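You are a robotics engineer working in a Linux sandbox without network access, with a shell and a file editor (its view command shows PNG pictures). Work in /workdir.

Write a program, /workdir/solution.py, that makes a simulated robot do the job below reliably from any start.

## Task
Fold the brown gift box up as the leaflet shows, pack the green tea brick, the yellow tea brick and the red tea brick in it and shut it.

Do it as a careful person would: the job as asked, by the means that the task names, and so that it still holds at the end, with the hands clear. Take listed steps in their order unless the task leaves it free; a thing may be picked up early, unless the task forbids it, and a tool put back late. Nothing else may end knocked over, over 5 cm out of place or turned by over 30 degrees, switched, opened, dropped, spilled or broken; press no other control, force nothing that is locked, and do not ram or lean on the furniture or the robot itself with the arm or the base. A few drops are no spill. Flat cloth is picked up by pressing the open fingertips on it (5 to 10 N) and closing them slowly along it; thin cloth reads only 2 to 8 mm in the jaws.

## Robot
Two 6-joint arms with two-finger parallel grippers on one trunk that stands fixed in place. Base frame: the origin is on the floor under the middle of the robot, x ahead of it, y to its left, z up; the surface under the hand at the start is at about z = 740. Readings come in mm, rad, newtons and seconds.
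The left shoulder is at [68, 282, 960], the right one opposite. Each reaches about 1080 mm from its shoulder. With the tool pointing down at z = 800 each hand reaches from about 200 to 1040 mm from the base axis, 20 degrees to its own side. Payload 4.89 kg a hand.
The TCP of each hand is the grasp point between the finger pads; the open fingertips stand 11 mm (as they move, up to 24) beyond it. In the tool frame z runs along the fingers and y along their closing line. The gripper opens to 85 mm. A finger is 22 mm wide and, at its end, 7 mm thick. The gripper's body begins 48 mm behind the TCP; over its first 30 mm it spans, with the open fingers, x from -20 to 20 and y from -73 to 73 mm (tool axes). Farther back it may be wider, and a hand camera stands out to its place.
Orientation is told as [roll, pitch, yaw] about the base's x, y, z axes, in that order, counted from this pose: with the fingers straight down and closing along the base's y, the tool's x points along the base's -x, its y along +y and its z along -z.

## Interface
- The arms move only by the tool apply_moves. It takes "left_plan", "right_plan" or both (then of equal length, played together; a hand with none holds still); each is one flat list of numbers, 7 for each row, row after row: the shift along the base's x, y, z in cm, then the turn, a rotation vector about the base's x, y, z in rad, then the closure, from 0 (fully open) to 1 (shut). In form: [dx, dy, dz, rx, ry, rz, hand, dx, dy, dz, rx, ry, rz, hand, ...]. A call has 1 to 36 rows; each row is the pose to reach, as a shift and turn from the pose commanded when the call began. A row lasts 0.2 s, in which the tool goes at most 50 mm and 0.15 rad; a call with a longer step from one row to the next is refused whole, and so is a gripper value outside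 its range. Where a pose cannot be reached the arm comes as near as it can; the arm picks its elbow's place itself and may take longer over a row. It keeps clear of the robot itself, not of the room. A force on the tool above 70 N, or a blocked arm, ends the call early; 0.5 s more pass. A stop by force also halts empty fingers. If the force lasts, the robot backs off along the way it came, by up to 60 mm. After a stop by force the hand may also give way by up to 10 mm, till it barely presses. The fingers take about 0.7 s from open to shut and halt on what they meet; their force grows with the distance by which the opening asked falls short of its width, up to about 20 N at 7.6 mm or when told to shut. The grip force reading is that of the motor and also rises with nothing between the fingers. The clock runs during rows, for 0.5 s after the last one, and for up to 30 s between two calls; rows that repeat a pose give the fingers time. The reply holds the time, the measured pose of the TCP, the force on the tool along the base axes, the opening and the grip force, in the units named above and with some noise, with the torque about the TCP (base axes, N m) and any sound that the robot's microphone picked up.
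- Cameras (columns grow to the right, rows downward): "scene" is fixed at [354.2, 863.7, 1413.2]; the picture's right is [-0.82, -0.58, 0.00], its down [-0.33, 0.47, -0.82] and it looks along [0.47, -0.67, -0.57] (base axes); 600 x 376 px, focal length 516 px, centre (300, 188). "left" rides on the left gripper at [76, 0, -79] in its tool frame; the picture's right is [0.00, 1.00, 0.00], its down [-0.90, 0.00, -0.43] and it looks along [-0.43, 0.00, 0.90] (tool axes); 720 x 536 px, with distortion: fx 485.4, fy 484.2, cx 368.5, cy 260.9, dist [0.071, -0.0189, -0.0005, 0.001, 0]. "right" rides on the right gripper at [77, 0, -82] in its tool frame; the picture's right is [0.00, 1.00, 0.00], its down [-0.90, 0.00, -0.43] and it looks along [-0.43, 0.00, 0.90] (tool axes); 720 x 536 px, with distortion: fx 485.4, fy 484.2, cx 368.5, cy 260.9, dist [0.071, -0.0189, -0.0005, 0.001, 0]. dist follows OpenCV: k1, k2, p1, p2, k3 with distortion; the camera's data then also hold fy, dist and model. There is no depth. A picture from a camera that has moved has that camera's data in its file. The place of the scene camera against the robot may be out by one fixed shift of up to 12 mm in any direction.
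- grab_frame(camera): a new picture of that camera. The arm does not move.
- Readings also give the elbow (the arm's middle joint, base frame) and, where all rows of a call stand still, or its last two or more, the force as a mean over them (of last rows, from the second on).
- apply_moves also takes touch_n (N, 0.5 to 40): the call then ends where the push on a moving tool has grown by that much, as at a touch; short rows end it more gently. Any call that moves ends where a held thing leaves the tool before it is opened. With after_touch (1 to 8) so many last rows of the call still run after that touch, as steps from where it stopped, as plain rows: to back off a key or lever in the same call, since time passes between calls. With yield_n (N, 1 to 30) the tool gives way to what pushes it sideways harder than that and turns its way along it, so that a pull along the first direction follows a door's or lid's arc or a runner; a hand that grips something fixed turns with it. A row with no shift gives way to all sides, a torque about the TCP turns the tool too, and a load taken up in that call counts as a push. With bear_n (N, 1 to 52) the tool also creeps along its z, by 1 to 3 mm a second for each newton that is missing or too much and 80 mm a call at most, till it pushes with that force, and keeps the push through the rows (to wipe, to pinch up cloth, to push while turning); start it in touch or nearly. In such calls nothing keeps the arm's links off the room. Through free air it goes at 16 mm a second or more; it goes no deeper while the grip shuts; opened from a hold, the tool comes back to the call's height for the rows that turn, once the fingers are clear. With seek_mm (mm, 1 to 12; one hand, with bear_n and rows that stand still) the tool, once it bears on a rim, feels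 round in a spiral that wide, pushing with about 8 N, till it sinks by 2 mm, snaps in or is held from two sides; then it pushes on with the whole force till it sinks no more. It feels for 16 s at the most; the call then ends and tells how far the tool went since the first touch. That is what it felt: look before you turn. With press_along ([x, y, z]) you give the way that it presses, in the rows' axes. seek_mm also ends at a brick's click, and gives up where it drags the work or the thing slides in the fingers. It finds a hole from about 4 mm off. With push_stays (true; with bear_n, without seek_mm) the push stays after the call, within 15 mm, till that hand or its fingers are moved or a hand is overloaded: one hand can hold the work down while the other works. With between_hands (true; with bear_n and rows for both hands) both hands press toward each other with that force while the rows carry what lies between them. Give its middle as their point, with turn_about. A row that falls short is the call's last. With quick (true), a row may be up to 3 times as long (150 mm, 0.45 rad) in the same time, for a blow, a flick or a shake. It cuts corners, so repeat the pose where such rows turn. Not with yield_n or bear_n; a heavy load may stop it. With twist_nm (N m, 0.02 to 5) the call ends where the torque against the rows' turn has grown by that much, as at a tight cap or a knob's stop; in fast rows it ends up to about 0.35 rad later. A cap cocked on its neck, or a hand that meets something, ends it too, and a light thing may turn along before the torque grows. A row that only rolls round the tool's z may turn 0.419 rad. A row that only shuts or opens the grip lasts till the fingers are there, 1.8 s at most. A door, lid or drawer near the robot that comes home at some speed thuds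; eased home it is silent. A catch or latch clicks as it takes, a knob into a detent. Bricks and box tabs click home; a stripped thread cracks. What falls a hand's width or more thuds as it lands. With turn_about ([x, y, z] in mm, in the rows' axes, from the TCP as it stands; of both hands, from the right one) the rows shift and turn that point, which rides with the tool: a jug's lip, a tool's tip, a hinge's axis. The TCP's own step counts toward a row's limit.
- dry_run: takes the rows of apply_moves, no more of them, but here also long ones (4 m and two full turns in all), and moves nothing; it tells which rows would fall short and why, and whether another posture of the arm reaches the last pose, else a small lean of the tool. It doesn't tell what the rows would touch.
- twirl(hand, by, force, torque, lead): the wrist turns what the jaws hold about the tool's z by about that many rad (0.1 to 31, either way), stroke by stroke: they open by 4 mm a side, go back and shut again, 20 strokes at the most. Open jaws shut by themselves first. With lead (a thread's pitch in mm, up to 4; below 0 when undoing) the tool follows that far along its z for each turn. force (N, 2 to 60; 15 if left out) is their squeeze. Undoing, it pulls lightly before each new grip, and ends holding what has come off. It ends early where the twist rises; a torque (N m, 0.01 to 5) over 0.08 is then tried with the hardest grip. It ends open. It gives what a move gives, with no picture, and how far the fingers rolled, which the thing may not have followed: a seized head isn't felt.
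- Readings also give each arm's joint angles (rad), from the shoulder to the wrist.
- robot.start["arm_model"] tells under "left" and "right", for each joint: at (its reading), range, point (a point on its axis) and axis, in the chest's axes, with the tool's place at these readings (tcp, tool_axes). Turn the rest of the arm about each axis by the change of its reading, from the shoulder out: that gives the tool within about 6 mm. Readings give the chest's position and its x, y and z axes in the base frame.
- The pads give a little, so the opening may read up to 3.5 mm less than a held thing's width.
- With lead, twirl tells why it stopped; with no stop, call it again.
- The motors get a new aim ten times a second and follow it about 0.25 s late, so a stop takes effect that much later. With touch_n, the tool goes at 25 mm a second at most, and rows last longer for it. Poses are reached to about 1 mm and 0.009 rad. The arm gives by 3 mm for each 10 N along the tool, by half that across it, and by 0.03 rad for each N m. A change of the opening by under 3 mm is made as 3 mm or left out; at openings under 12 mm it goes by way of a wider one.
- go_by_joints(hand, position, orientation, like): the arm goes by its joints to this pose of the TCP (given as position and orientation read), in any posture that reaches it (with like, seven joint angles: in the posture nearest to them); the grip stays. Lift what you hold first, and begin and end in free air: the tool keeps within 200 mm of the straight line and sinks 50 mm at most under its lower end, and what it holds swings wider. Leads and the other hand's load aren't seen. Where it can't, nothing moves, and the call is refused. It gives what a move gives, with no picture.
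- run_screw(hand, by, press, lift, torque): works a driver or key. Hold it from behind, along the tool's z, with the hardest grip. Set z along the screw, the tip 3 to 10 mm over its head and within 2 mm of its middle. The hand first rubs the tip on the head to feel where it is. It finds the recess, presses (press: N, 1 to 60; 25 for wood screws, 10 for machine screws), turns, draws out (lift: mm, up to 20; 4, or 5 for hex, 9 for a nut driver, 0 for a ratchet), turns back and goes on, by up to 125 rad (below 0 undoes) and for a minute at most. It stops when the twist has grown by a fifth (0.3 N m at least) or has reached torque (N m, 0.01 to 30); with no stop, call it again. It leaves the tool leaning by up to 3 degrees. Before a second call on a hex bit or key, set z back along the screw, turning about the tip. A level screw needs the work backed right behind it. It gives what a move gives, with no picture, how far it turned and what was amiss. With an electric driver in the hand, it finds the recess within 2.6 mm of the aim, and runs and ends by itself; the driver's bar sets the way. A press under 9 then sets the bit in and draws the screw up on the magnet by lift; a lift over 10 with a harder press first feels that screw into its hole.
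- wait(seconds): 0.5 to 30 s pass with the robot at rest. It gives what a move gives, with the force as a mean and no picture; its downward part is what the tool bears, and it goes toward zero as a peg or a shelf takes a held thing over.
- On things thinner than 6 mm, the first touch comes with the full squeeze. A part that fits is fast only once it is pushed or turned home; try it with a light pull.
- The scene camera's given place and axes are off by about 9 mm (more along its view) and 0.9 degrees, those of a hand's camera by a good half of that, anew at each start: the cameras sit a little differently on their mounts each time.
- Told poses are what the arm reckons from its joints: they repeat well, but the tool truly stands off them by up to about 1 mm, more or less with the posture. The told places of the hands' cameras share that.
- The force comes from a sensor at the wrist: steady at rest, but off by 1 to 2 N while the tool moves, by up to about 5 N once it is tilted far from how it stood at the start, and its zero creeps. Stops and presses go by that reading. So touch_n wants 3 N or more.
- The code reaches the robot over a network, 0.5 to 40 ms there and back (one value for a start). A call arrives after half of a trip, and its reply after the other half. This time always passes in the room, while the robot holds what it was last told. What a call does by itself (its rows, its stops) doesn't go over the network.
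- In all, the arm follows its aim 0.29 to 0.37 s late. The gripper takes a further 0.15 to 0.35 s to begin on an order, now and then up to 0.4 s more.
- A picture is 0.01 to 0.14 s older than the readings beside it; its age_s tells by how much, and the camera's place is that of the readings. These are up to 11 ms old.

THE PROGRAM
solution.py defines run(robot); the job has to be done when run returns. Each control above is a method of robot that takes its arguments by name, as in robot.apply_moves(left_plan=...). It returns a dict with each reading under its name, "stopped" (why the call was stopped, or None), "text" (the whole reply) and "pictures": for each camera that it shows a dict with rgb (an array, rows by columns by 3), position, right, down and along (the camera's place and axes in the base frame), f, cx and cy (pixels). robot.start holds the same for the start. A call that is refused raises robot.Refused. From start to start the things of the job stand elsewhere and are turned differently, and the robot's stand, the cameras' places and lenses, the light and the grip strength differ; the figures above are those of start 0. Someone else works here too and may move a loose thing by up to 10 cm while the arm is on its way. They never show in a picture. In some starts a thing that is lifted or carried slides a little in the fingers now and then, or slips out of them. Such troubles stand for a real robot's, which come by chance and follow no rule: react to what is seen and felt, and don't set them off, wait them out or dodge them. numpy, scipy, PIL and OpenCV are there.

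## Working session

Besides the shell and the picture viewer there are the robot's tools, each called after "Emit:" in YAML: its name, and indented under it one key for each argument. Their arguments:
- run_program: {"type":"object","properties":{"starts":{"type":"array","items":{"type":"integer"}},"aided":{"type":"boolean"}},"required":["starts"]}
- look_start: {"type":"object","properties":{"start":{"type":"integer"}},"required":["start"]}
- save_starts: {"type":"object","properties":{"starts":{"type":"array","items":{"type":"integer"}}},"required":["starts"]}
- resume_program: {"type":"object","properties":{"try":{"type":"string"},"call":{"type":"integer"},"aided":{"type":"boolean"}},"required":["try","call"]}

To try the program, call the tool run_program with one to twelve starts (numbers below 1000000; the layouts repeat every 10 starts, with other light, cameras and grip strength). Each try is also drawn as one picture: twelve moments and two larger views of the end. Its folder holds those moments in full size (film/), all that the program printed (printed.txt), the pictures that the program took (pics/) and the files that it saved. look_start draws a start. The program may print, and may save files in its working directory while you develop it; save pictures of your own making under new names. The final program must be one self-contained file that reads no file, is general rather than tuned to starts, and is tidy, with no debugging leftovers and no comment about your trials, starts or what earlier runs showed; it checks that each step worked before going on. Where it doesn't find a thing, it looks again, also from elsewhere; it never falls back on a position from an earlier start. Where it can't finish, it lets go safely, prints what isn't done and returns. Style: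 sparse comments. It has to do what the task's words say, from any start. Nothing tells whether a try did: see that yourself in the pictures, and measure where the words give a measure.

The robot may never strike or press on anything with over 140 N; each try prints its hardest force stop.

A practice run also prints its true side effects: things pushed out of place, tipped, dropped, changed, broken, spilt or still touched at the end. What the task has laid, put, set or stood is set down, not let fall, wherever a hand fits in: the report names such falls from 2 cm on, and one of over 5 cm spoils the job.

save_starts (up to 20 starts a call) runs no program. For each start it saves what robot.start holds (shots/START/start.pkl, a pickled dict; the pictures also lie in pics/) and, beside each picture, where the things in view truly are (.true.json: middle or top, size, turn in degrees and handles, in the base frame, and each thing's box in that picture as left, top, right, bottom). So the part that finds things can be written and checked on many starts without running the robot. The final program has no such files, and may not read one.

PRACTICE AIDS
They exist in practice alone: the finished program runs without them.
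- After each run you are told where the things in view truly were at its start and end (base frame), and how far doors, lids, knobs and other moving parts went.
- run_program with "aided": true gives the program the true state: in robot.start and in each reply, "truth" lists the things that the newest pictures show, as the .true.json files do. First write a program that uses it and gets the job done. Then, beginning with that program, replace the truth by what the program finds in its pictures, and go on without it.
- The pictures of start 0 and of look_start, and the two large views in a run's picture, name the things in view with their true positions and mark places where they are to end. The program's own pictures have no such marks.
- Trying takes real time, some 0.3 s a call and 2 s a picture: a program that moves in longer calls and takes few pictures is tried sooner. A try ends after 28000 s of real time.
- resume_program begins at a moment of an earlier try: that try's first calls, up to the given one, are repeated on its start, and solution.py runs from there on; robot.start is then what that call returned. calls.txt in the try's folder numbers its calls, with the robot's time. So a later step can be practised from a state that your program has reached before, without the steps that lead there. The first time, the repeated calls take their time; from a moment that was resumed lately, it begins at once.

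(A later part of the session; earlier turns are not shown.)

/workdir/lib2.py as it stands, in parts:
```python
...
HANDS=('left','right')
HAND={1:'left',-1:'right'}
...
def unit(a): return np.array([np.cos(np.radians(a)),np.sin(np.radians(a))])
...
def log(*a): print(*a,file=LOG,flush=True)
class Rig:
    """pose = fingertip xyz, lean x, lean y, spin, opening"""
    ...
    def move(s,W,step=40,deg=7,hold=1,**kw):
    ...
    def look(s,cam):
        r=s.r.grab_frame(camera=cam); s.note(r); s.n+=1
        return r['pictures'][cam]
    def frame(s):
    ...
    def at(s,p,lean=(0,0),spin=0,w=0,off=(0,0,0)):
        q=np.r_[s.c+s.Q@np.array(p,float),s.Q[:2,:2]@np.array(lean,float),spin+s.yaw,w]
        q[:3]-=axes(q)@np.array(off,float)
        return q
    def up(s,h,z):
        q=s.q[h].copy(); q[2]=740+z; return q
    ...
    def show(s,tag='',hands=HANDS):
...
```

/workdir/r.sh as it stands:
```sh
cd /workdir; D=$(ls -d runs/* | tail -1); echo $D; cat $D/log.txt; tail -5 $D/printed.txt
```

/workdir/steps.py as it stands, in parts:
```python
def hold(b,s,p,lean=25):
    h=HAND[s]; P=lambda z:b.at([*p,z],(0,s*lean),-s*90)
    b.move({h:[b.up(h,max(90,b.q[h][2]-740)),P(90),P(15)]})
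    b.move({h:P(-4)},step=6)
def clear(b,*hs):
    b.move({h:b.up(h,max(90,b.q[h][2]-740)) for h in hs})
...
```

```bash
cd /workdir && cat view.py && cat vis0.py && ls runs/016_start5 runs/016_start5/* | head -60
```

```text
import sys,pickle,glob,numpy as np,cv2
from scipy.spatial.transform import Rotation as Rot
def turn(v): return Rot.from_rotvec(v,degrees=True).as_matrix()
DOWN=np.diag([-1.,1,-1])
def axes(q): return turn([-q[4],q[3],0])@turn([0,0,q[5]])@DOWN
def mir(P): return [(x,-y) for x,y in P]
def sym(P): return P+mir(P)[::-1]
PAN={'':(None,None,None,sym([(-64,86.5),(64,86.5)])),
'front wall':('',(-64,0),(0,1),sym([(-109,87.5),(-64,86)])),
'wall top':('front wall',(-109,0),(0,1),sym([(-115.4,84),(-109,84)])),
'inner wall':('wall top',(-115.4,0),(0,1),sym([(-157.5,30),(-160.6,32),(-160.6,63),(-157.5,65),(-157.5,81),(-115.4,84)])),
'back wall':('',(64,0),(0,-1),sym([(64,86.5),(109,86.5)])),
'lid':('back wall',(109,0),(0,-1),sym([(109,82.6),(228,82.6)])),
'lid flap':('lid',(228,0),(0,-1),sym([(228,77),(264.4,66)]))}
for n,s in(('left',1),('right',-1)):
    f=lambda P:[(x,s*y) for x,y in P]
    PAN[n+' side']=('',(0,s*86.5),(s,0),f([(-61,86.5),(-61,131.5),(61,131.5),(61,86.5)]))
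    PAN[n+' front ear']=(n+' side',(-60.7,0),(0,1),f([(-60.7,89.5),(-117,89.5),(-117,120),(-98,130),(-60.7,130)]))
    PAN[n+' back ear']=(n+' side',(60.7,0),(0,-1),f([(60.7,89.5),(112,89.5),(112,120),(93,130),(60.7,130)]))
    PAN[n+' lid wing']=('lid',(0,s*82.6),(s,0),f([(114,82.6),(118,94),(130,105),(143,113),(155,119),(206,119),(221,82.6)]))
def panels(T):
    b=T['']; 
    R=turn([0,0,b['yaw']+90])
    if b.get('tilt') and 'back wall' in T and 'front wall' in T:
        d=np.array(T['back wall']['pivot'])-T['front wall']['pivot']; R=R@turn([0,-np.degrees(np.arctan2(d[2],np.hypot(d[0],d[1]))),0])
    F={'':(R,np.array(b['centre'],float))}; out=[]
    for k,(par,p,ax,poly) in PAN.items():
        if par is not None:
            A=turn(np.r_[ax,0]*T.get(k,{}).get('now',0)); p=np.r_[p,0]; R,t=F[par]; F[k]=(R@A,t+R@(p-A@p))
        R,t=F[k]; out.append(np.c_[poly,np.zeros(len(poly))]@R.T+t)
    return out
def box(x,y,z): return np.array([(a,b,c) for a in x for b in y for c in z],float)
def hand(q):
    w=q[6]/2; rc=np.interp(q[6],[0,17,34,51,68,85],[24,24.3,23.3,21.2,17.4,11.2]); P=[]
    for s in(1,-1):
        P.append(box((-11,11),(s*w,s*(w+6.5)),(0,-37.5)))
        P.append(np.r_[box((-7,7),(s*(w+6),s*(w+12.5)),(-6,-37)),box((-7,7),(s*(w+20),s*(w+32)),(-43,-55)),box((-7,7),(s*(w+1),),(-50,))])
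        P.append(np.r_[box((-14,14),(s*(w+1),s*(w+14)),(-40,)),box((-19,19),(s*6,s*19),(-rc-80,))])
        P.append(np.r_[box((-9,9),(s*(w+20),s*(w+32)),(-46,)),box((-9,9),(s*(48+w*.25),s*(60+w*.25)),(-rc-85,))])
    P.append(box((-20,20),(-38,38),(-rc-48,-rc-100)));P.append(box((-38,38),(-38,38),(-rc-95,-rc-230)))
    P.append(box((62,95),(-15,15),(-rc-82,-rc-112)));P.append(box((-55,-30),(-15,15),(-rc-82,-rc-118)))
    R=axes(q); return [p@R.T+q[:3] for p in P]
def draw(st,views=('side','front','top'),S=1.0):
    tag,qs,T,c,yaw,br=st; Q=turn([0,0,yaw]); ims=[]
    items=[((p-c)@Q,(60,110,160),0) for p in panels(T)]
    for h,col in(('left',(200,80,0)),('right',(0,0,200))): items+=[((p-c)@Q,col,1) for p in hand(qs[h])]
    for t in br: items.append(((box((-28,28),(-20,20),(-9,9))@turn([0,0,t['yaw']]).T+t['centre']-c)@Q,(0,150,0),1))
    for v in views:
        W,H=int(420*S),int(300*S)
        im=np.full((H,W,3),255,np.uint8)
        f={'side':lambda p:np.c_[p[:,0]+170,260-p[:,2]],'front':lambda p:np.c_[210-p[:,1],260-p[:,2]],'top':lambda p:np.c_[p[:,0]+170,150-p[:,1]]}[v]
        if v!='top': cv2.line(im,(0,int(260*S)),(W,int(260*S)),(150,200,150))
        for p,col,hull in items:
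            u=(f(p)*S*16).astype(np.int32)
            if hull: u=cv2.convexHull(u)
            cv2.polylines(im,[u],True,col,1 if hull else 2,cv2.LINE_AA,4)
        cv2.putText(im,tag if v==views[0] else v,(4,16),0,.5,(0,0,0),1); cv2.rectangle(im,(0,0),(W-1,H-1),(0,0,0)); ims.append(im)
    return np.hstack(ims)
if __name__=='__main__':
    d=sorted(glob.glob('runs/*'))[-1]; H=pickle.load(open(d+'/hist.pkl','rb'))
    views=tuple(sys.argv[1].split(',')); ns=sys.argv[2:]
    sel=[h for h in H if not ns or h[0].split()[0] in ns]
    ims=[draw(h,views) for h in sel]; n=max(1,4//len(views))
    ims+=[ims[0]*0]*(-len(ims)%n)
    cv2.imwrite('my/v.png',np.vstack([np.hstack(ims[i:i+n]) for i in range(0,len(ims),n)]))
import numpy as np, cv2
def project(pic,P):
    P=np.asarray(P,float); d=P-pic['position']
    z=d@pic['along']; x=d@pic['right']/z; y=d@pic['down']/z
    if 'dist' in pic:
        k1,k2,p1,p2,k3=pic['dist']; r2=x*x+y*y; s=1+k1*r2+k2*r2*r2+k3*r2**3
        x,y=x*s+2*p1*x*y+p2*(r2+2*x*x), y*s+p1*(r2+2*y*y)+2*p2*x*y
    return np.stack([x*pic['f']+pic['cx'],y*pic.get('fy',pic['f'])+pic['cy']],-1)
def rectify(pic,c,yaw,xr,yr,s,z):
    xs=np.arange(xr[0],xr[1],1/s); ys=np.arange(yr[1],yr[0],-1/s)
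    X,Y=np.meshgrid(xs,ys); a=np.radians(yaw)
    P=np.stack([c[0]+X*np.cos(a)-Y*np.sin(a),c[1]+X*np.sin(a)+Y*np.cos(a),X*0+z],-1)
    uv=project(pic,P).astype(np.float32)
    return cv2.remap(pic['rgb'][:,:,::-1].copy(),uv[...,0],uv[...,1],cv2.INTER_CUBIC)
runs/016_start5/calls.txt
runs/016_start5/film.png
runs/016_start5/hist.pkl
runs/016_start5/log.txt
runs/016_start5/printed.txt
runs/016_start5/solution.py

runs/016_start5:
calls.txt
film
film.png
hist.pkl
log.txt
pics
printed.txt
solution.py

runs/016_start5/film:
00_17s.png
01_30s.png
02_41s.png
03_68s.png
04_82s.png
05_109s.png
06_123s.png
07_144s.png
08_164s.png
09_185s.png
10_208s.png
11_234s.png

runs/016_start5/pics:
015_scene.json
015_scene.png
```

View /workdir/start0/pics/000_scene.png

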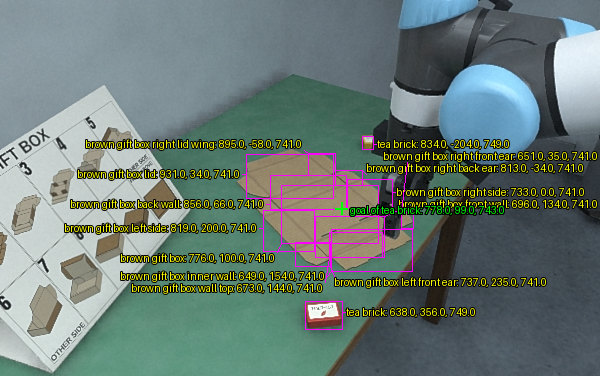

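View /workdir/runs/016_start5/film.png

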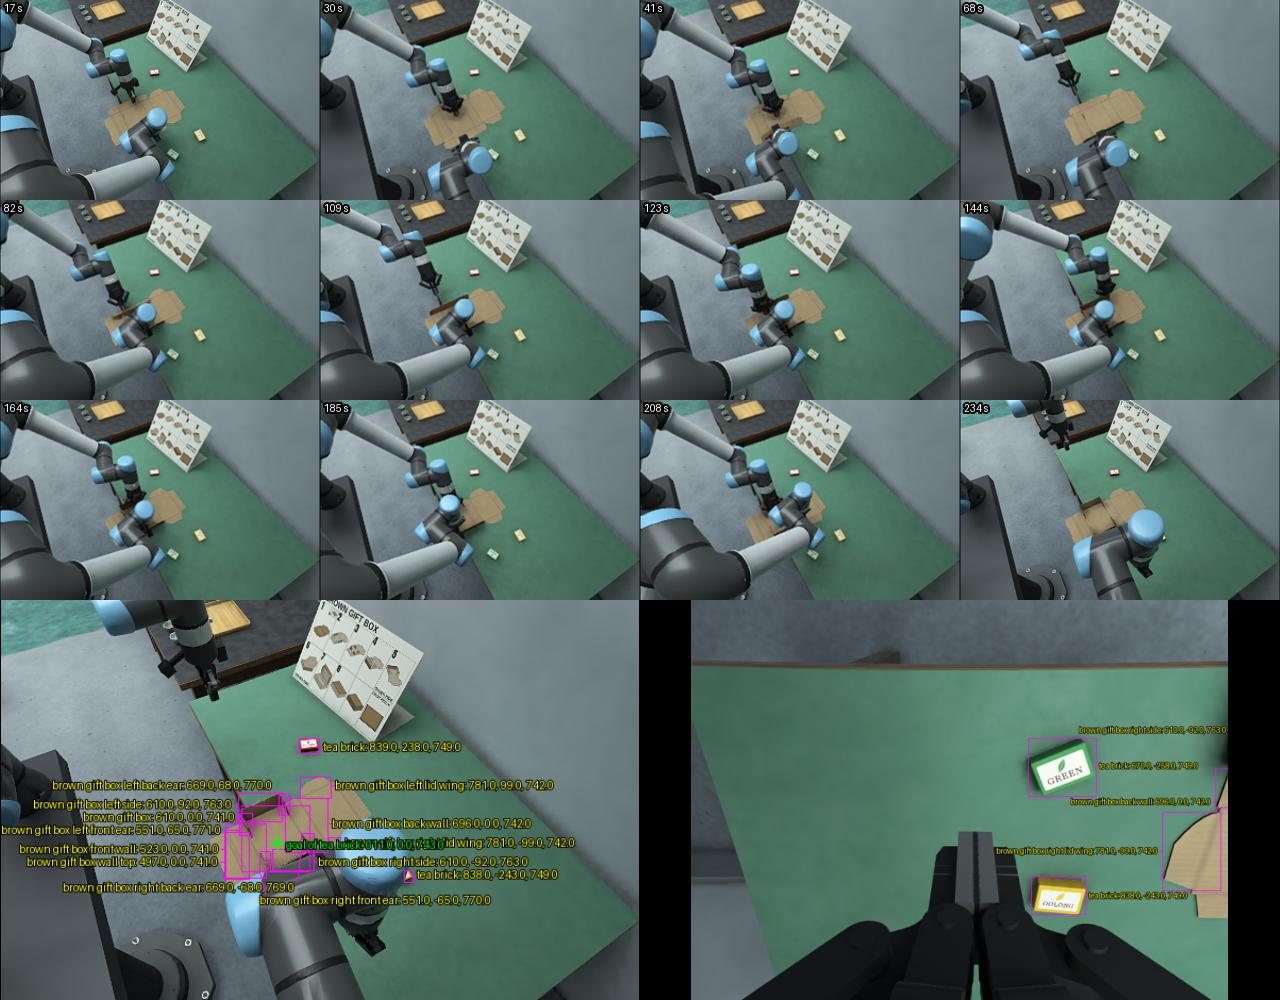

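```bash
cd /workdir && ls my && cat runs/016_start5/log.txt | tail -40; python3 -c "
import pickle
H=pickle.load(open('runs/016_start5/hist.pkl','rb'))
for k,t in H[-1][2].items(): print(k,t)
print(H[-1][5])
"
```

```text
f.png
leaf.png
leafz.png
rect.png
scenes.png
t.png
top.png
['', 'inside', 'left side', 'left back ear', 'left front ear', 'right side', 'right back ear', 'left lid wing', 'right lid wing', 'back wall', 'front wall', 'wall top', 'inner wall', 'lid']
[9] side over r:[-45 -71  20] F[-0.  -5.5  2.3]  box [1 0 1] 0  RBE=-3 RS=136
[10] held r:[-45 -71  20] F[ 0.5 -3.5  2.4]  box [1 0 1] 0  RBE=-4 RS=136
[11] side r:[ -46 -139   84] F[-0.2 -0.9 -1.1]  box [2 0 1] 0  RBE=-1 RS=81
[19] side over l:[-45  71  20] F[-0.5  2.6  4.4]  box [1 0 1] 0  LBE=-2 LFE=-2 LS=135 RBE=-1 RS=81
[20] held l:[-44  71  20] F[1.5 0.9 4.3]  box [2 0 1] 0  LBE=-3 LFE=-3 LS=136 RBE=-1 RS=81
[21] side l:[-45 139  84] F[ 1.  -0.9 -0.8]  box [2 0 1] 0  LBE=-1 LFE=-1 LS=81 RBE=-1 RS=81
[26] ear 20 l:[-102   87   14] F[ 0.   0.8 -0.1]  box [0 0 1] 0  LBE=-1 LFE=20 LS=83 RBE=-1 RS=81
[27] ear 60 l:[-91  61  14] F[-1.  -0.3 -0.3]  box [0 0 1] 0  LBE=-1 LFE=63 LS=88 RBE=-1 RS=81
[28] ear 100 l:[-65  48  14] F[-1.4 -0.4 -0.4]  box [1 0 1] 0  LBE=-1 LFE=108 LS=88 RBE=-1 RS=81
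[29] ear 130 l:[-44  50  14] F[-0.7 -0.8 -0.1]  box [1 0 1] 0  LBE=-1 LFE=134 LS=80 RBE=-1 RS=81
[30] ear 155 l:[-29  62  14] F[ 0.1 -1.7  0. ]  box [1 0 1] 0  LBE=-1 LFE=158 LS=75 RBE=-1 RS=81
[32] ear l:[-91  61  70] F[-0.1 -0.3 -0.4]  box [1 0 1] 0  LBE=-1 LFE=94 LS=75 RBE=-1 RS=81
[34] ear 20 l:[102  87  14] F[-0.1  0.8  0.2]  box [1 0 1] 0  LBE=22 LFE=94 LS=83 RBE=-1 RS=81
[35] ear 60 l:[91 60 14] F[ 1.2  0.1 -0.1]  box [1 0 1] 0  LBE=65 LFE=94 LS=88 RBE=-1 RS=81
[36] ear 100 l:[66 48 14] F[ 1.1 -0.3  0.3]  box [1 0 1] 0  LBE=109 LFE=94 LS=88 RBE=-1 RS=81
[37] ear 130 l:[44 51 14] F[ 0.6 -1.4  0.1]  box [1 0 1] 0  LBE=135 LFE=94 LS=79 RBE=-1 RS=81
[38] ear 155 l:[30 61 15] F[ 0.3 -1.7 -0.4]  box [1 0 1] 0  LBE=157 LFE=94 LS=75 RBE=-1 RS=81
[40] ear l:[91 60 70] F[-0.5 -0.7 -0.2]  box [1 0 1] 0  LBE=94 LFE=94 LS=75 RBE=-1 RS=81
[45] ear 20 r:[-103  -87   14] F[ 0.2 -0.6  0. ]  box [ 0 -1  1] 0  LBE=94 LFE=94 LS=75 RBE=-1 RS=82
[46] ear 60 r:[-92 -61  14] F[-1.3 -0.5  0.6]  box [ 0 -1  1] 0  LBE=94 LFE=94 LS=75 RBE=-1 RS=86
[47] ear 100 r:[-66 -48  14] F[-1.   0.2  0. ]  box [ 1 -1  1] 0  LBE=94 LFE=94 LS=75 RBE=-1 RS=88
[48] ear 130 r:[-45 -51  14] F[-0.4 -0.1  0.9]  box [ 1 -1  1] 0  LBE=94 LFE=94 LS=75 RBE=-1 RS=80
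[49] ear 155 r:[-30 -61  15] F[0.3 1.2 0.3]  box [ 1 -1  1] 0  LBE=94 LFE=94 LS=75 RBE=-1 RS=75
[51] ear r:[-91 -61  70] F[0.2 0.3 0.1]  box [ 1 -1  1] 0  LBE=94 LFE=94 LS=75 RBE=-1 RS=75
[53] ear 20 r:[102 -87  14] F[ 0.2 -1.3 -0.2]  box [ 1 -1  1] 0  LBE=94 LFE=94 LS=75 RBE=23 RS=83
[54] ear 60 r:[ 91 -60  14] F[ 0.8 -0.2 -0.1]  box [ 1 -1  1] 0  LBE=94 LFE=94 LS=75 RBE=66 RS=87
[55] ear 100 r:[ 65 -47  14] F[ 0.7 -0.   0.1]  box [ 1 -1  1] 0  LBE=94 LFE=94 LS=75 RBE=110 RS=87
[56] ear 130 r:[ 44 -50  14] F[0.6 0.2 0.4]  box [ 1 -1  1] 0  LBE=94 LFE=94 LS=75 RBE=136 RS=80
[57] ear 155 r:[ 30 -61  15] F[ 0.6  0.6 -0.2]  box [ 1 -1  1] 0  LBE=94 LFE=94 LS=75 RBE=157 RS=76
[59] ear r:[ 91 -60  70] F[ 0.1  0.4 -0.1]  box [ 1 -1  1] 0  LBE=94 LFE=94 LS=75 RBE=94 RS=76
[61] end l:[  0 300 250] F[-0.6 -0.5 -0.4] r:[   0 -350  250] F[0.  0.4 0. ]  box [0 0 1] 0  LBE=94 LFE=94 LS=75 RBE=94 RS=76
 {'name': 'brown gift box', 'centre': [610.0, 0.0, 741.0], 'size': [173.0, 128.0, 3.0], 'yaw': -90.0, 'tilt': 0, 'foot_top_z': [740.0, 743.0]}
inside {'name': 'brown gift box inside', 'top': [611.0, 0.0, 743.0], 'size': [146.0, 91.0], 'yaw': -90.0}
right side {'name': 'brown gift box right side', 'centre': [610.0, -92.0, 763.0], 'moves': 'turns', 'axis': [-1.0, 0.0, 0.0], 'pivot': [610.0, -87.0, 741.0], 'now': 75.7, 'shut_open': [90.0, 0.0]}
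left side {'name': 'brown gift box left side', 'centre': [610.0, 92.0, 763.0], 'moves': 'turns', 'axis': [1.0, 0.0, 0.0], 'pivot': [610.0, 86.0, 741.0], 'now': 74.9, 'shut_open': [90.0, 0.0]}
left back ear {'name': 'brown gift box left back ear', 'centre': [669.0, 68.0, 770.0], 'handles': [[668.0, 47.0, 766.0]], 'moves': 'turns', 'axis': [0.0, -0.26, -0.97], 'pivot': [670.0, 92.0, 764.0], 'now': 93.6, 'shut_open': [90.0, 0.0]}
right back ear {'name': 'brown gift box right back ear', 'centre': [669.0, -68.0, 769.0], 'handles': [[668.0, -48.0, 770.0]], 'moves': 'turns', 'axis': [0.0, -0.25, 0.97], 'pivot': [670.0, -92.0, 764.0], 'now': 93.7, 'shut_open': [90.0, 0.0]}
left front ear {'name': 'brown gift box left front ear', 'centre': [551.0, 65.0, 771.0], 'handles': [[553.0, 41.0, 768.0]], 'moves': 'turns', 'axis': [0.0, 0.26, 0.97], 'pivot': [549.0, 92.0, 764.0], 'now': 94.0, 'shut_open': [90.0, 0.0]}
back wall {'name': 'brown gift box back wall', 'centre': [696.0, 0.0, 742.0], 'moves': 'turns', 'axis': [0.0, -1.0, 0.0], 'pivot': [674.0, 0.0, 742.0], 'now': 0.0, 'shut_open': [90.0, 0.0]}
left lid wing {'name': 'brown gift box left lid wing', 'centre': [781.0, 99.0, 742.0], 'handles': [[791.0, 111.0, 742.0]], 'moves': 'turns', 'axis': [1.0, 0.0, 0.0], 'pivot': [778.0, 82.0, 741.0], 'now': 0.0, 'shut_open': [90.0, 0.0]}
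right lid wing {'name': 'brown gift box right lid wing', 'centre': [781.0, -99.0, 742.0], 'handles': [[791.0, -111.0, 742.0]], 'moves': 'turns', 'axis': [-1.0, 0.0, 0.0], 'pivot': [778.0, -82.0, 741.0], 'now': 0.0, 'shut_open': [90.0, 0.0]}
front wall {'name': 'brown gift box front wall', 'centre': [523.0, 0.0, 741.0], 'moves': 'turns', 'axis': [0.0, 1.0, 0.0], 'pivot': [546.0, 0.0, 741.0], 'now': -0.1, 'shut_open': [90.0, 0.0]}
wall top {'name': 'brown gift box wall top', 'centre': [497.0, 0.0, 741.0], 'moves': 'turns', 'axis': [0.0, 1.0, 0.0], 'pivot': [501.0, 0.0, 741.0], 'now': -0.0, 'shut_open': [90.0, 0.0]}
lid {'name': 'brown gift box lid', 'centre': [778.0, 0.0, 741.0], 'moves': 'turns', 'axis': [0.0, -1.0, 0.0], 'pivot': [719.0, 0.0, 742.0], 'now': -0.0, 'shut_open': [90.0, 0.0]}
inner wall {'name': 'brown gift box inner wall', 'centre': [472.0, 0.0, 741.0], 'handles': [[458.0, 0.0, 741.0]], 'moves': 'turns', 'axis': [0.0, 1.0, 0.0], 'pivot': [494.0, 0.0, 741.0], 'now': -0.0, 'shut_open': [90.0, 0.0]}
lid flap {'name': 'brown gift box lid flap', 'centre': [855.0, 0.0, 741.0], 'handles': [[866.0, 0.0, 741.0]], 'moves': 'turns', 'axis': [0.0, -1.0, 0.0], 'pivot': [837.0, 0.0, 741.0], 'now': -0.0, 'shut_open': [90.0, 0.0]}
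[{'name': 'tea brick', 'centre': [838.0, -243.0, 749.0], 'size': [56.0, 40.0, 18.0], 'yaw': 85.0, 'tilt': 0, 'foot_top_z': [740.0, 758.0]}, {'name': 'tea brick', 'centre': [839.0, 238.0, 749.0], 'size': [56.0, 40.0, 18.0], 'yaw': -21.0, 'tilt': 0, 'foot_top_z': [740.0, 758.0]}]
```

```bash
cd /workdir && cat >> steps.py <<'EOF'
def front_up(b):
    h='right'
    P=lambda x,z:b.at([x,-10,z],(-35,0),0,off=(-11,0,0))
    def arc(a,r=78):
        u=unit(a); return P(-64-r*u[0]-1.4*u[1],1.4+r*u[1]-1.4*u[0])
    b.move({h:[b.up(h,max(90,b.q[h][2]-740)),P(-190,90),P(-190,-30),P(-140,-30)]})
    prev=-20
    for a in (30,70,90,100):
        b.move({h:[arc(x) for x in np.arange(prev,a+.1,5)]}); b.show(f'front {a}',[h]); prev=a
    b.move({h:[arc(x) for x in np.linspace(100,40,7)]+[P(-170,60),P(-170,110)]}); b.show('front',[h])
def roll(b):
    h='right'
    def P(x,z,w): return b.at([x,-5,z],(0,-5),90,w,off=(0,0,0))-np.r_[b.Q[:,0]*w/2,0,0,0,0]
    b.move({h:[P(-160,110,30),P(-160,70,30)]})
    for x,z,w in [(-110,72,30),(-80,76,30),(-68,76,30),(-55,70,30),(-42,60,30),(-34,49,32),(-31,40,35),(-34,30,32),(-40,22,26),(-47,15,19),(-53,12,13),(-57,12,7)]:
        b.move({h:P(x,z,w)},step=5); b.show(f'roll {x} {z}',[h])
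    b.move({h:P(-45,12,30)}); b.show('open',[h]); b.move({h:P(-45,100,30)}); b.show('up',[h])
EOF
cat > e1.py <<'EOF'
def run(robot):
    b=Rig(robot); b.frame()
    hold(b,1,(20,30))
    front_up(b); roll(b); clear(b,*HANDS); b.show('end')
EOF
cat lib2.py steps.py e1.py > solution.py
```

```text
(no output)
```

Emit:
resume_program:
  try: "016_start5"
  call: 70
  aided: true

```text
start 5: the program ran to its end; ended at 289 s after 24 calls; force stops 0; side effects: none; picture: runs/017_start5/film.png
truly, at the start (base frame, mm): brown gift box middle [783.0, 4.0, 741.0], turned -89.0 degrees; tea brick middle [670.0, -258.0, 749.0], turned 114.0 degrees; brown gift box inside top [785.0, 4.0, 743.0], turned -89.0 degrees; tea brick middle [838.0, -243.0, 749.0], turned 85.0 degrees; tea brick middle [839.0, 238.0, 749.0], turned -21.0 degrees; brown gift box left front ear middle [692.0, 111.0, 741.0], turned to -0.0 degrees (shut 90.0, open 0.0); brown gift box left side middle [781.0, 113.0, 741.0], turned to 0.0 degrees (shut 90.0, open 0.0); brown gift box right front ear middle [696.0, -107.0, 741.0], turned to -0.0 degrees (shut 90.0, open 0.0); brown gift box right side middle [785.0, -105.0, 741.0], turned to 0.0 degrees (shut 90.0, open 0.0); brown gift box inner wall middle [645.0, 1.0, 741.0], turned to 0.0 degrees (shut 90.0, open 0.0); brown gift box wall top middle [670.0, 2.0, 741.0], turned to -0.0 degrees (shut 90.0, open 0.0); brown gift box front wall middle [696.0, 2.0, 741.0], turned to -0.0 degrees (shut 90.0, open 0.0); brown gift box left back ear middle [867.0, 114.0, 741.0], turned to 0.0 degrees (shut 90.0, open 0.0); brown gift box right back ear middle [871.0, -103.0, 741.0], turned to 0.0 degrees (shut 90.0, open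 0.0)
truly, at the end (base frame, mm): brown gift box middle [620.0, -1.0, 742.0], turned -89.0 degrees; tea brick middle [670.0, -258.0, 749.0], turned 114.0 degrees; brown gift box inside top [622.0, -1.0, 743.0], turned -89.0 degrees; tea brick middle [838.0, -243.0, 749.0], turned 85.0 degrees; tea brick middle [839.0, 238.0, 749.0], turned -21.0 degrees; brown gift box inner wall middle [513.0, -2.0, 802.0], turned to 5.6 degrees (shut 90.0, open 0.0); brown gift box wall top middle [525.0, -2.0, 779.0], turned to 8.0 degrees (shut 90.0, open 0.0); brown gift box front wall middle [541.0, -1.0, 759.0], turned to 50.0 degrees (shut 90.0, open 0.0); brown gift box left back ear middle [678.0, 68.0, 770.0], turned to 93.4 degrees (shut 90.0, open 0.0); brown gift box right front ear middle [561.0, -66.0, 771.0], turned to 93.1 degrees (shut 90.0, open 0.0); brown gift box left side middle [619.0, 92.0, 763.0], turned to 74.4 degrees (shut 90.0, open 0.0); brown gift box left front ear middle [561.0, 64.0, 771.0], turned to 94.0 degrees (shut 90.0, open 0.0); brown gift box back wall middle [707.0, 0.0, 741.0], turned to -0.0 degrees (shut 90.0, open 0.0); brown gift box right side middle [621.0, -93.0, 763.0], turned to 75.1 degrees (shut 90.0, open 0.0); brown gift box right back ear middle [680.0, -68.0, 770.0], turned to 93.5 degrees (shut 90.0, open 0.0); brown gift box lid middle [788.0, 1.0, 742.0], turned to 0.1 degrees (shut 90.0, open 0.0)
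truly, parts that move: brown gift box left front ear turns from 90 (shut) to 0 (open) degrees: -0 at the start, -2.6 to 157.9 on the way, 94 at the end; brown gift box left side turns from 90 (shut) to 0 (open) degrees: 0 at the start, 0 to 135.6 on the way, 74.4 at the end; brown gift box right front ear turns from 90 (shut) to 0 (open) degrees: -0 at the start, -0 to 93.1 on the way, 93.1 at the end; brown gift box right side turns from 90 (shut) to 0 (open) degrees: 0 at the start, 0 to 136.1 on the way, 75.1 at the end; brown gift box inner wall turns from 90 (shut) to 0 (open) degrees: 0 at the start, -5 to 18.3 on the way, 5.6 at the end; brown gift box wall top turns from 90 (shut) to 0 (open) degrees: -0 at the start, -1.8 to 23 on the way, 8 at the end; brown gift box front wall turns from 90 (shut) to 0 (open) degrees: -0 at the start, -0.1 to 94.2 on the way, 50 at the end; brown gift box left back ear turns from 90 (shut) to 0 (open) degrees: 0 at the start, -2.6 to 156.8 on the way, 93.4 at the end
```

```bash
sh /workdir/r.sh
```

```text
runs/017_start5
[4] front 30 r:[-141  -10   33] F[0.6 0.3 0.1]  box [1 0 1] 0  FW=27 IW=7 LBE=94 LFE=94 LS=75 RBE=94 RS=76 WT=8
[5] front 70 r:[-102  -10   69] F[-0.5  0.1  0.6]  box [1 0 1] 0  FW=64 IW=6 LBE=94 LFE=94 LS=75 RBE=94 RS=76 WT=7
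[6] front 90 r:[-75 -10  74] F[-0.2  1.6  2.6]  box [1 0 1] 0  FW=84 IW=6 LBE=94 LFE=94 LS=75 RBE=94 RS=76 WT=7
[7] front 100 r:[-61 -10  73] F[-0.8  0.7  2.7]  box [1 0 1] 0  FW=94 IW=6 LBE=94 LFE=104 LS=75 RBE=94 RS=76 WT=7
[8] front r:[-179  -10  104] F[1.6 1.  1.2]  box [1 0 1] 0  FW=46 IW=1 LBE=94 LFE=94 LS=75 RBE=94 RS=76 WT=1
[10] roll -110 72 r:[-125   -5   73] F[-2.1  0.1  2. ] w30.0  box [1 0 1] 0  FW=52 IW=1 LBE=94 LFE=94 LS=75 RBE=94 RS=76 WT=1
[11] roll -80 76 r:[-95  -4  77] F[-2.   1.5  2.8] w31.3  box [ 1 -1  1] 0  FW=67 IW=2 LBE=94 LFE=94 LS=75 RBE=94 RS=76 WT=2
[12] roll -68 76 r:[-83  -4  78] F[-1.6  1.7  3.3] w31.6  box [ 1 -1  1] 0  FW=72 IW=3 LBE=94 LFE=94 LS=75 RBE=94 RS=76 WT=3
[13] roll -55 70 r:[-70  -5  72] F[-1.1  2.   3.8] w33.5  box [ 1 -1  1] 0  FW=77 IW=4 LBE=94 LFE=94 LS=75 RBE=94 RS=76 WT=4
[14] roll -42 60 r:[-56  -4  66] F[-2.9  2.2 10.3] w36.7  box [ 2 -1  1] 0  FW=86 LBE=94 LFE=94 LS=75 RBE=94 RS=76 WT=2
[15] roll -34 49 r:[-50  -4  55] F[-3.9  3.9 10. ] w39.2  box [ 2 -1  1] 0  FW=94 IW=-5 LBE=94 LFE=106 LS=75 RBE=94 RS=76 WT=-2
   STOP stopped in row 3 (right hand): the held thing left the tool; the commanded pose is now the measured one
[16] roll -31 40 r:[-48  -5  41] F[-0.4  0.2  0.9] w35.6  box [10 -1  1] 1  FW=83 IW=1 LBE=93 LFE=94 LS=74 RBE=94 RS=75 WT=2
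[17] roll -34 30 r:[-50  -5  30] F[-0.7  0.1  0.6] w32.4  box [10 -1  1] 1  FW=82 IW=3 LBE=93 LFE=94 LS=74 RBE=94 RS=75 WT=3
[18] roll -40 22 r:[-53  -5  25] F[-1.1 -1.9  6.8] w26.5  box [10 -1  1] 1  FW=82 IW=3 LBE=93 LFE=94 LS=74 RBE=94 RS=75 WT=4
[19] roll -47 15 r:[-56  -5  23] F[-3.2 -2.5 19.3] w20.5  box [10 -1  2] 1 1 FW=78 IW=6 LBE=93 LFE=94 LS=74 RBE=94 RS=75 WT=6
[20] roll -53 12 r:[-59  -5  23] F[-6.1 -1.5 25. ] w15.1  box [10 -1  3] 1 2 FW=80 IW=5 LBE=93 LFE=94 LS=74 RBE=94 RS=75 WT=4
[21] roll -57 12 r:[-58  -5  23] F[ 0.  -1.6 24. ] w7.3  box [10 -1  3] 1 2 FW=84 LBE=93 LFE=94 LS=74 RBE=94 RS=75 WT=2
[22] open r:[-61  -5  19] F[-4.9 -0.8 17.1] w30.8  box [10 -1  2] 1 1 FW=63 IW=18 LBE=93 LFE=94 LS=74 RBE=94 RS=75 WT=23
[23] up r:[-60  -5 100] F[-0.1  0.2  0.2] w30.0  box [10 -1  1] 1  FW=50 IW=6 LBE=93 LFE=94 LS=74 RBE=94 RS=75 WT=8
[24] end l:[ 23  30 101] F[ 0.6 -1.1 -0.1] r:[-60  -5  99] F[0.2 0.1 0.1] w30.0  box [10 -1  2] 1  FW=50 IW=6 LBE=93 LFE=94 LS=74 RBE=94 RS=75 WT=8
```

```bash
cd /workdir && python3 view.py side 7 8 10 11 13 15 17 20 && echo ok
```

```text
ok
```

View /workdir/my/v.png

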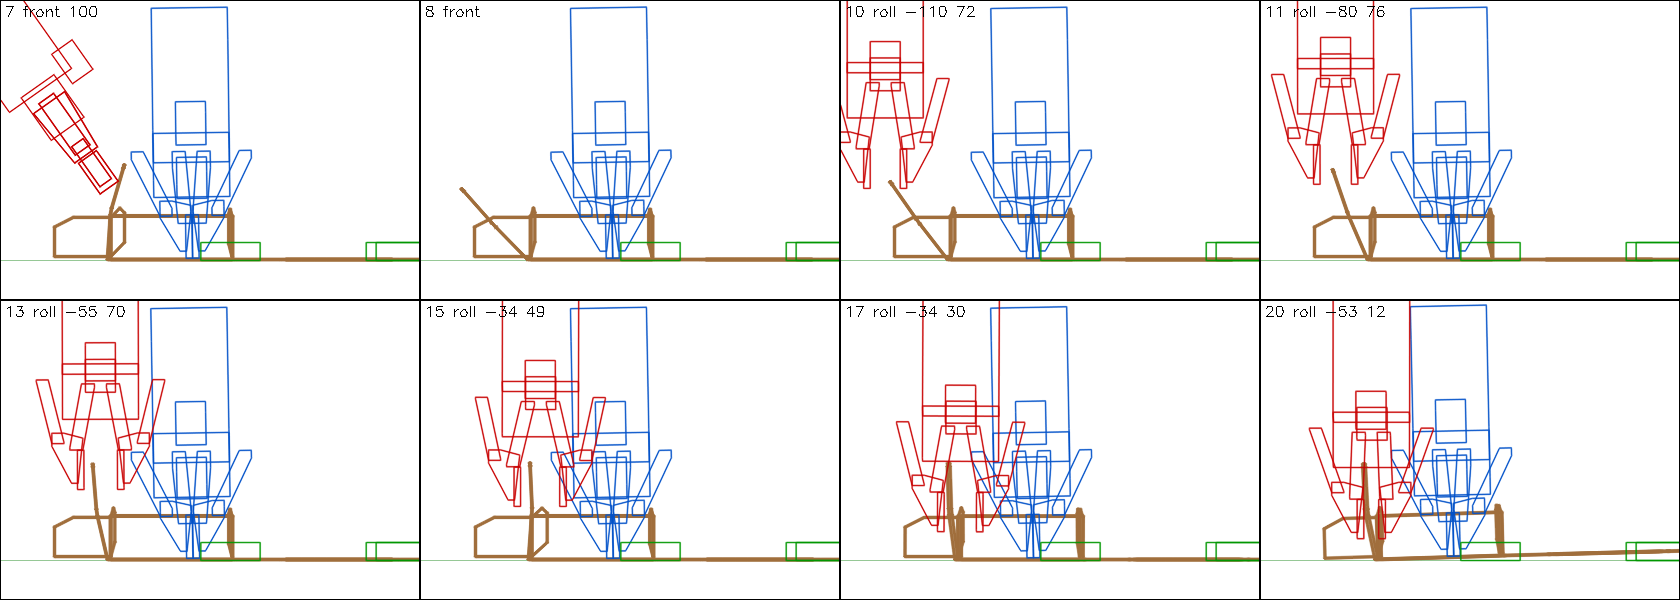

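```bash
cd /workdir && python3 - <<'EOF'
s=open('steps.py').read()
s=s[:s.index('def front_up')]
s=s.replace("def hold(b,s,p,lean=25):\n    h=HAND[s]; P=lambda z:b.at([*p,z],(0,s*lean),-s*90)","def hold(b,s,p,lean=25,lx=0):\n    h=HAND[s]; P=lambda z:b.at([*p,z],(lx,s*lean),-s*90)")
s+='''def front_up(b):
    h='right'
    P=lambda x,z:b.at([x,0,z],(-35,0),0,off=(-11,0,0))
    def arc(a,r=78):
        u=unit(a); return P(-64-r*u[0]-1.4*u[1],1.4+r*u[1]-1.4*u[0])
    b.move({h:[b.up(h,max(90,b.q[h][2]-740)),P(-190,90),P(-190,-30),P(-140,-30)]})
    b.move({h:[arc(x) for x in np.arange(-20,86,5)]}); b.show(f'front',[h])
def roll(b):
    h='right'
    def P(x,z,w,lean=0): return b.at([x,0,z],(lean,0),90,w,off=(0,0,0))-np.r_[b.Q[:,0]*w/2,0,0,0,0]
    for x,z,w,l in [(-80,76,0,-30),(-66,76,0,-25),(-55,73,0,-20),(-45,68,15,-10),(-36,60,28,-5),(-31,50,36,0),(-30,40,36,0),(-34,30,32,0),(-40,22,26,0),(-47,15,19,0),(-53,12,13,0),(-57,12,7,0)]:
        b.move({h:P(x,z,w,l)},step=5); b.show(f'roll {x} {z}',[h])
    b.move({h:P(-45,12,30)}); b.show('open',[h]); b.move({h:P(-45,100,30)}); b.show('up',[h])
'''
open('steps.py','w').write(s)
EOF
cat > e1.py <<'EOF'
def run(robot):
    b=Rig(robot); b.frame()
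    b.move({'left':b.at([0,300,250]),'right':b.at([-100,-350,350])}); b.look('scene'); b.frame(); log(b.fresh)
    hold(b,1,(45,0),8,20)
    front_up(b); roll(b); clear(b,*HANDS); b.show('end')
EOF
cat lib2.py steps.py e1.py > solution.py
```

```text
(no output)
```

Emit:
resume_program:
  try: "016_start5"
  call: 70
  aided: true

```text
start 5: the program ran to its end; ended at 275 s after 21 calls; force stops 0; side effects: none; picture: runs/018_start5/film.png
truly, at the start (base frame, mm): brown gift box middle [783.0, 4.0, 741.0], turned -89.0 degrees; tea brick middle [670.0, -258.0, 749.0], turned 114.0 degrees; brown gift box inside top [785.0, 4.0, 743.0], turned -89.0 degrees; tea brick middle [838.0, -243.0, 749.0], turned 85.0 degrees; tea brick middle [839.0, 238.0, 749.0], turned -21.0 degrees; brown gift box left front ear middle [692.0, 111.0, 741.0], turned to -0.0 degrees (shut 90.0, open 0.0); brown gift box left side middle [781.0, 113.0, 741.0], turned to 0.0 degrees (shut 90.0, open 0.0); brown gift box right front ear middle [696.0, -107.0, 741.0], turned to -0.0 degrees (shut 90.0, open 0.0); brown gift box right side middle [785.0, -105.0, 741.0], turned to 0.0 degrees (shut 90.0, open 0.0); brown gift box inner wall middle [645.0, 1.0, 741.0], turned to 0.0 degrees (shut 90.0, open 0.0); brown gift box wall top middle [670.0, 2.0, 741.0], turned to -0.0 degrees (shut 90.0, open 0.0); brown gift box front wall middle [696.0, 2.0, 741.0], turned to -0.0 degrees (shut 90.0, open 0.0); brown gift box left back ear middle [867.0, 114.0, 741.0], turned to 0.0 degrees (shut 90.0, open 0.0); brown gift box right back ear middle [871.0, -103.0, 741.0], turned to 0.0 degrees (shut 90.0, open 0.0)
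truly, at the end (base frame, mm): brown gift box middle [611.0, 0.0, 741.0], turned -90.0 degrees; tea brick middle [670.0, -258.0, 749.0], turned 114.0 degrees; brown gift box inside top [612.0, 0.0, 743.0], turned -90.0 degrees; tea brick middle [838.0, -243.0, 749.0], turned 85.0 degrees; brown gift box inner wall middle [532.0, 0.0, 808.0], turned to 1.3 degrees (shut 90.0, open 0.0); brown gift box wall top middle [524.0, 0.0, 783.0], turned to 47.2 degrees (shut 90.0, open 0.0); brown gift box front wall middle [535.0, 0.0, 761.0], turned to 58.6 degrees (shut 90.0, open 0.0); brown gift box right front ear middle [552.0, -62.0, 768.0], turned to 93.3 degrees (shut 90.0, open 0.0); brown gift box left front ear middle [552.0, 62.0, 768.0], turned to 94.1 degrees (shut 90.0, open 0.0); brown gift box left back ear middle [670.0, 65.0, 768.0], turned to 93.5 degrees (shut 90.0, open 0.0); brown gift box right back ear middle [670.0, -65.0, 767.0], turned to 93.6 degrees (shut 90.0, open 0.0); brown gift box back wall middle [697.0, 0.0, 741.0], turned to -0.0 degrees (shut 90.0, open 0.0); brown gift box right side middle [611.0, -90.0, 764.0], turned to 81.5 degrees (shut 90.0, open 0.0); brown gift box left side middle [611.0, 90.0, 764.0], turned to 81.2 degrees (shut 90.0, open 0.0); brown gift box lid middle [779.0, 0.0, 742.0], turned to 0.0 degrees (shut 90.0, open 0.0); brown gift box left lid wing middle [782.0, 99.0, 742.0], turned to 0.0 degrees (shut 90.0, open 0.0)
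truly, parts that move: brown gift box left front ear turns from 90 (shut) to 0 (open) degrees: -0 at the start, -0 to 143.2 on the way, 94.1 at the end; brown gift box left side turns from 90 (shut) to 0 (open) degrees: 0 at the start, 0 to 91.7 on the way, 81.2 at the end; brown gift box right front ear turns from 90 (shut) to 0 (open) degrees: -0 at the start, -0 to 146.4 on the way, 93.3 at the end; brown gift box right side turns from 90 (shut) to 0 (open) degrees: 0 at the start, 0 to 90.3 on the way, 81.5 at the end; brown gift box inner wall turns from 90 (shut) to 0 (open) degrees: 0 at the start, 0 to 11.6 on the way, 1.3 at the end; brown gift box wall top turns from 90 (shut) to 0 (open) degrees: -0 at the start, -0 to 91 on the way, 47.2 at the end; brown gift box front wall turns from 90 (shut) to 0 (open) degrees: -0 at the start, -0.1 to 104.2 on the way, 58.6 at the end; brown gift box left back ear turns from 90 (shut) to 0 (open) degrees: 0 at the start, 0 to 93.6 on the way, 93.5 at the end
```

```bash
sh /workdir/r.sh
```

```text
runs/018_start5
['', 'inside', 'left side', 'left back ear', 'left front ear', 'left lid wing', 'back wall', 'front wall', 'wall top', 'inner wall', 'lid', 'right front ear', 'right back ear']
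[6] front r:[-82   0  73] F[0.2 1.5 0.8]  box [0 0 1] 0  FW=80 IW=5 LBE=94 LFE=94 LS=75 RBE=94 RFE=93 RS=76 WT=6
[7] roll -80 76 r:[-80   0  76] F[0.2 0.6 1.4]  box [0 0 1] 0  FW=80 IW=4 LBE=94 LFE=94 LS=75 RBE=94 RFE=93 RS=76 WT=5
[8] roll -66 76 r:[-66   0  76] F[-0.5  0.9  0.7]  box [1 0 1] 0  FW=90 IW=4 LBE=94 LFE=94 LS=75 RBE=94 RFE=93 RS=76 WT=5
[9] roll -55 73 r:[-56   0  74] F[-1.5  1.1  1.6]  box [1 0 1] 0  FW=95 IW=7 LBE=94 LFE=108 LS=75 RBE=94 RFE=109 RS=75 WT=9
[10] roll -45 68 r:[-53   0  70] F[-2.3  0.8  2.7] w14.9  box [1 0 1] 0  FW=100 IW=12 LBE=94 LFE=132 LS=71 RBE=94 RFE=139 RS=74 WT=14
[11] roll -36 60 r:[-50   0  62] F[-1.1  0.8  3.6] w28.1  box [1 0 1] 0  FW=103 IW=11 LBE=94 LFE=143 LS=70 RBE=94 RFE=146 RS=71 WT=23
[12] roll -31 50 r:[-48   0  54] F[0.5 1.1 6.9] w38.1  box [1 0 1] 0  FW=104 IW=11 LBE=94 LFE=143 LS=68 RBE=94 RFE=145 RS=69 WT=38
[13] roll -30 40 r:[-46   0  45] F[2.3 1.2 8.3] w38.9  box [1 0 1] 0  FW=103 IW=11 LBE=94 LFE=138 LS=67 RBE=94 RFE=138 RS=68 WT=50
[14] roll -34 30 r:[-48   0  34] F[2.  0.  9.1] w35.6  box [1 0 1] 0  FW=100 IW=8 LBE=94 LFE=128 LS=68 RBE=94 RFE=128 RS=68 WT=48
[15] roll -40 22 r:[-50   0  33] F[ 1.  -2.1 23.7] w29.2  box [1 0 1] 0  FW=99 IW=11 LBE=94 LFE=130 LS=71 RBE=94 RFE=130 RS=71 WT=52
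[16] roll -47 15 r:[-52   0  31] F[ 3.4 -3.7 32.6] w29.2  box [1 0 1] 0  FW=98 IW=6 LBE=94 LFE=132 LS=74 RBE=94 RFE=132 RS=74 WT=61
[17] roll -53 12 r:[-56   0  26] F[ 2.3 -2.5 28.4] w32.1  box [1 0 1] 0  FW=90 IW=3 LBE=94 LFE=128 LS=82 RBE=94 RFE=128 RS=82 WT=80
   STOP stopped in row 2 (right hand): the held thing left the tool; the commanded pose is now the measured one
[18] roll -57 12 r:[-56   0  25] F[-0.9 -0.2  4.1] w32.7  box [1 0 1] 0  FW=88 IW=6 LBE=94 LFE=122 LS=84 RBE=94 RFE=120 RS=84 WT=80
[19] open r:[-57   0  17] F[ 2.9  1.  13.1] w35.1  box [1 0 1] 0  FW=87 IW=7 LBE=94 LFE=122 LS=92 RBE=94 RFE=105 RS=90 WT=91
   STOP stopped in row 3 (right hand): the held thing left the tool; the commanded pose is now the measured one
[20] up r:[-60   0  85] F[0.1 0.3 0.3] w31.6  box [1 0 1] 0  FW=59 IW=1 LBE=94 LFE=94 LS=81 RBE=94 RFE=93 RS=82 WT=47
[21] end l:[47  0 99] F[-0.3 -1.1 -0.8] r:[-60   0  90] F[0.2 0.6 0.5] w30.5  box [1 0 1] 0  FW=59 IW=1 LBE=94 LFE=94 LS=81 RBE=94 RFE=93 RS=82 WT=47
```

```bash
cd /workdir && python3 view.py side 9 10 11 12 13 14 16 19 && echo ok
```

```text
ok
```

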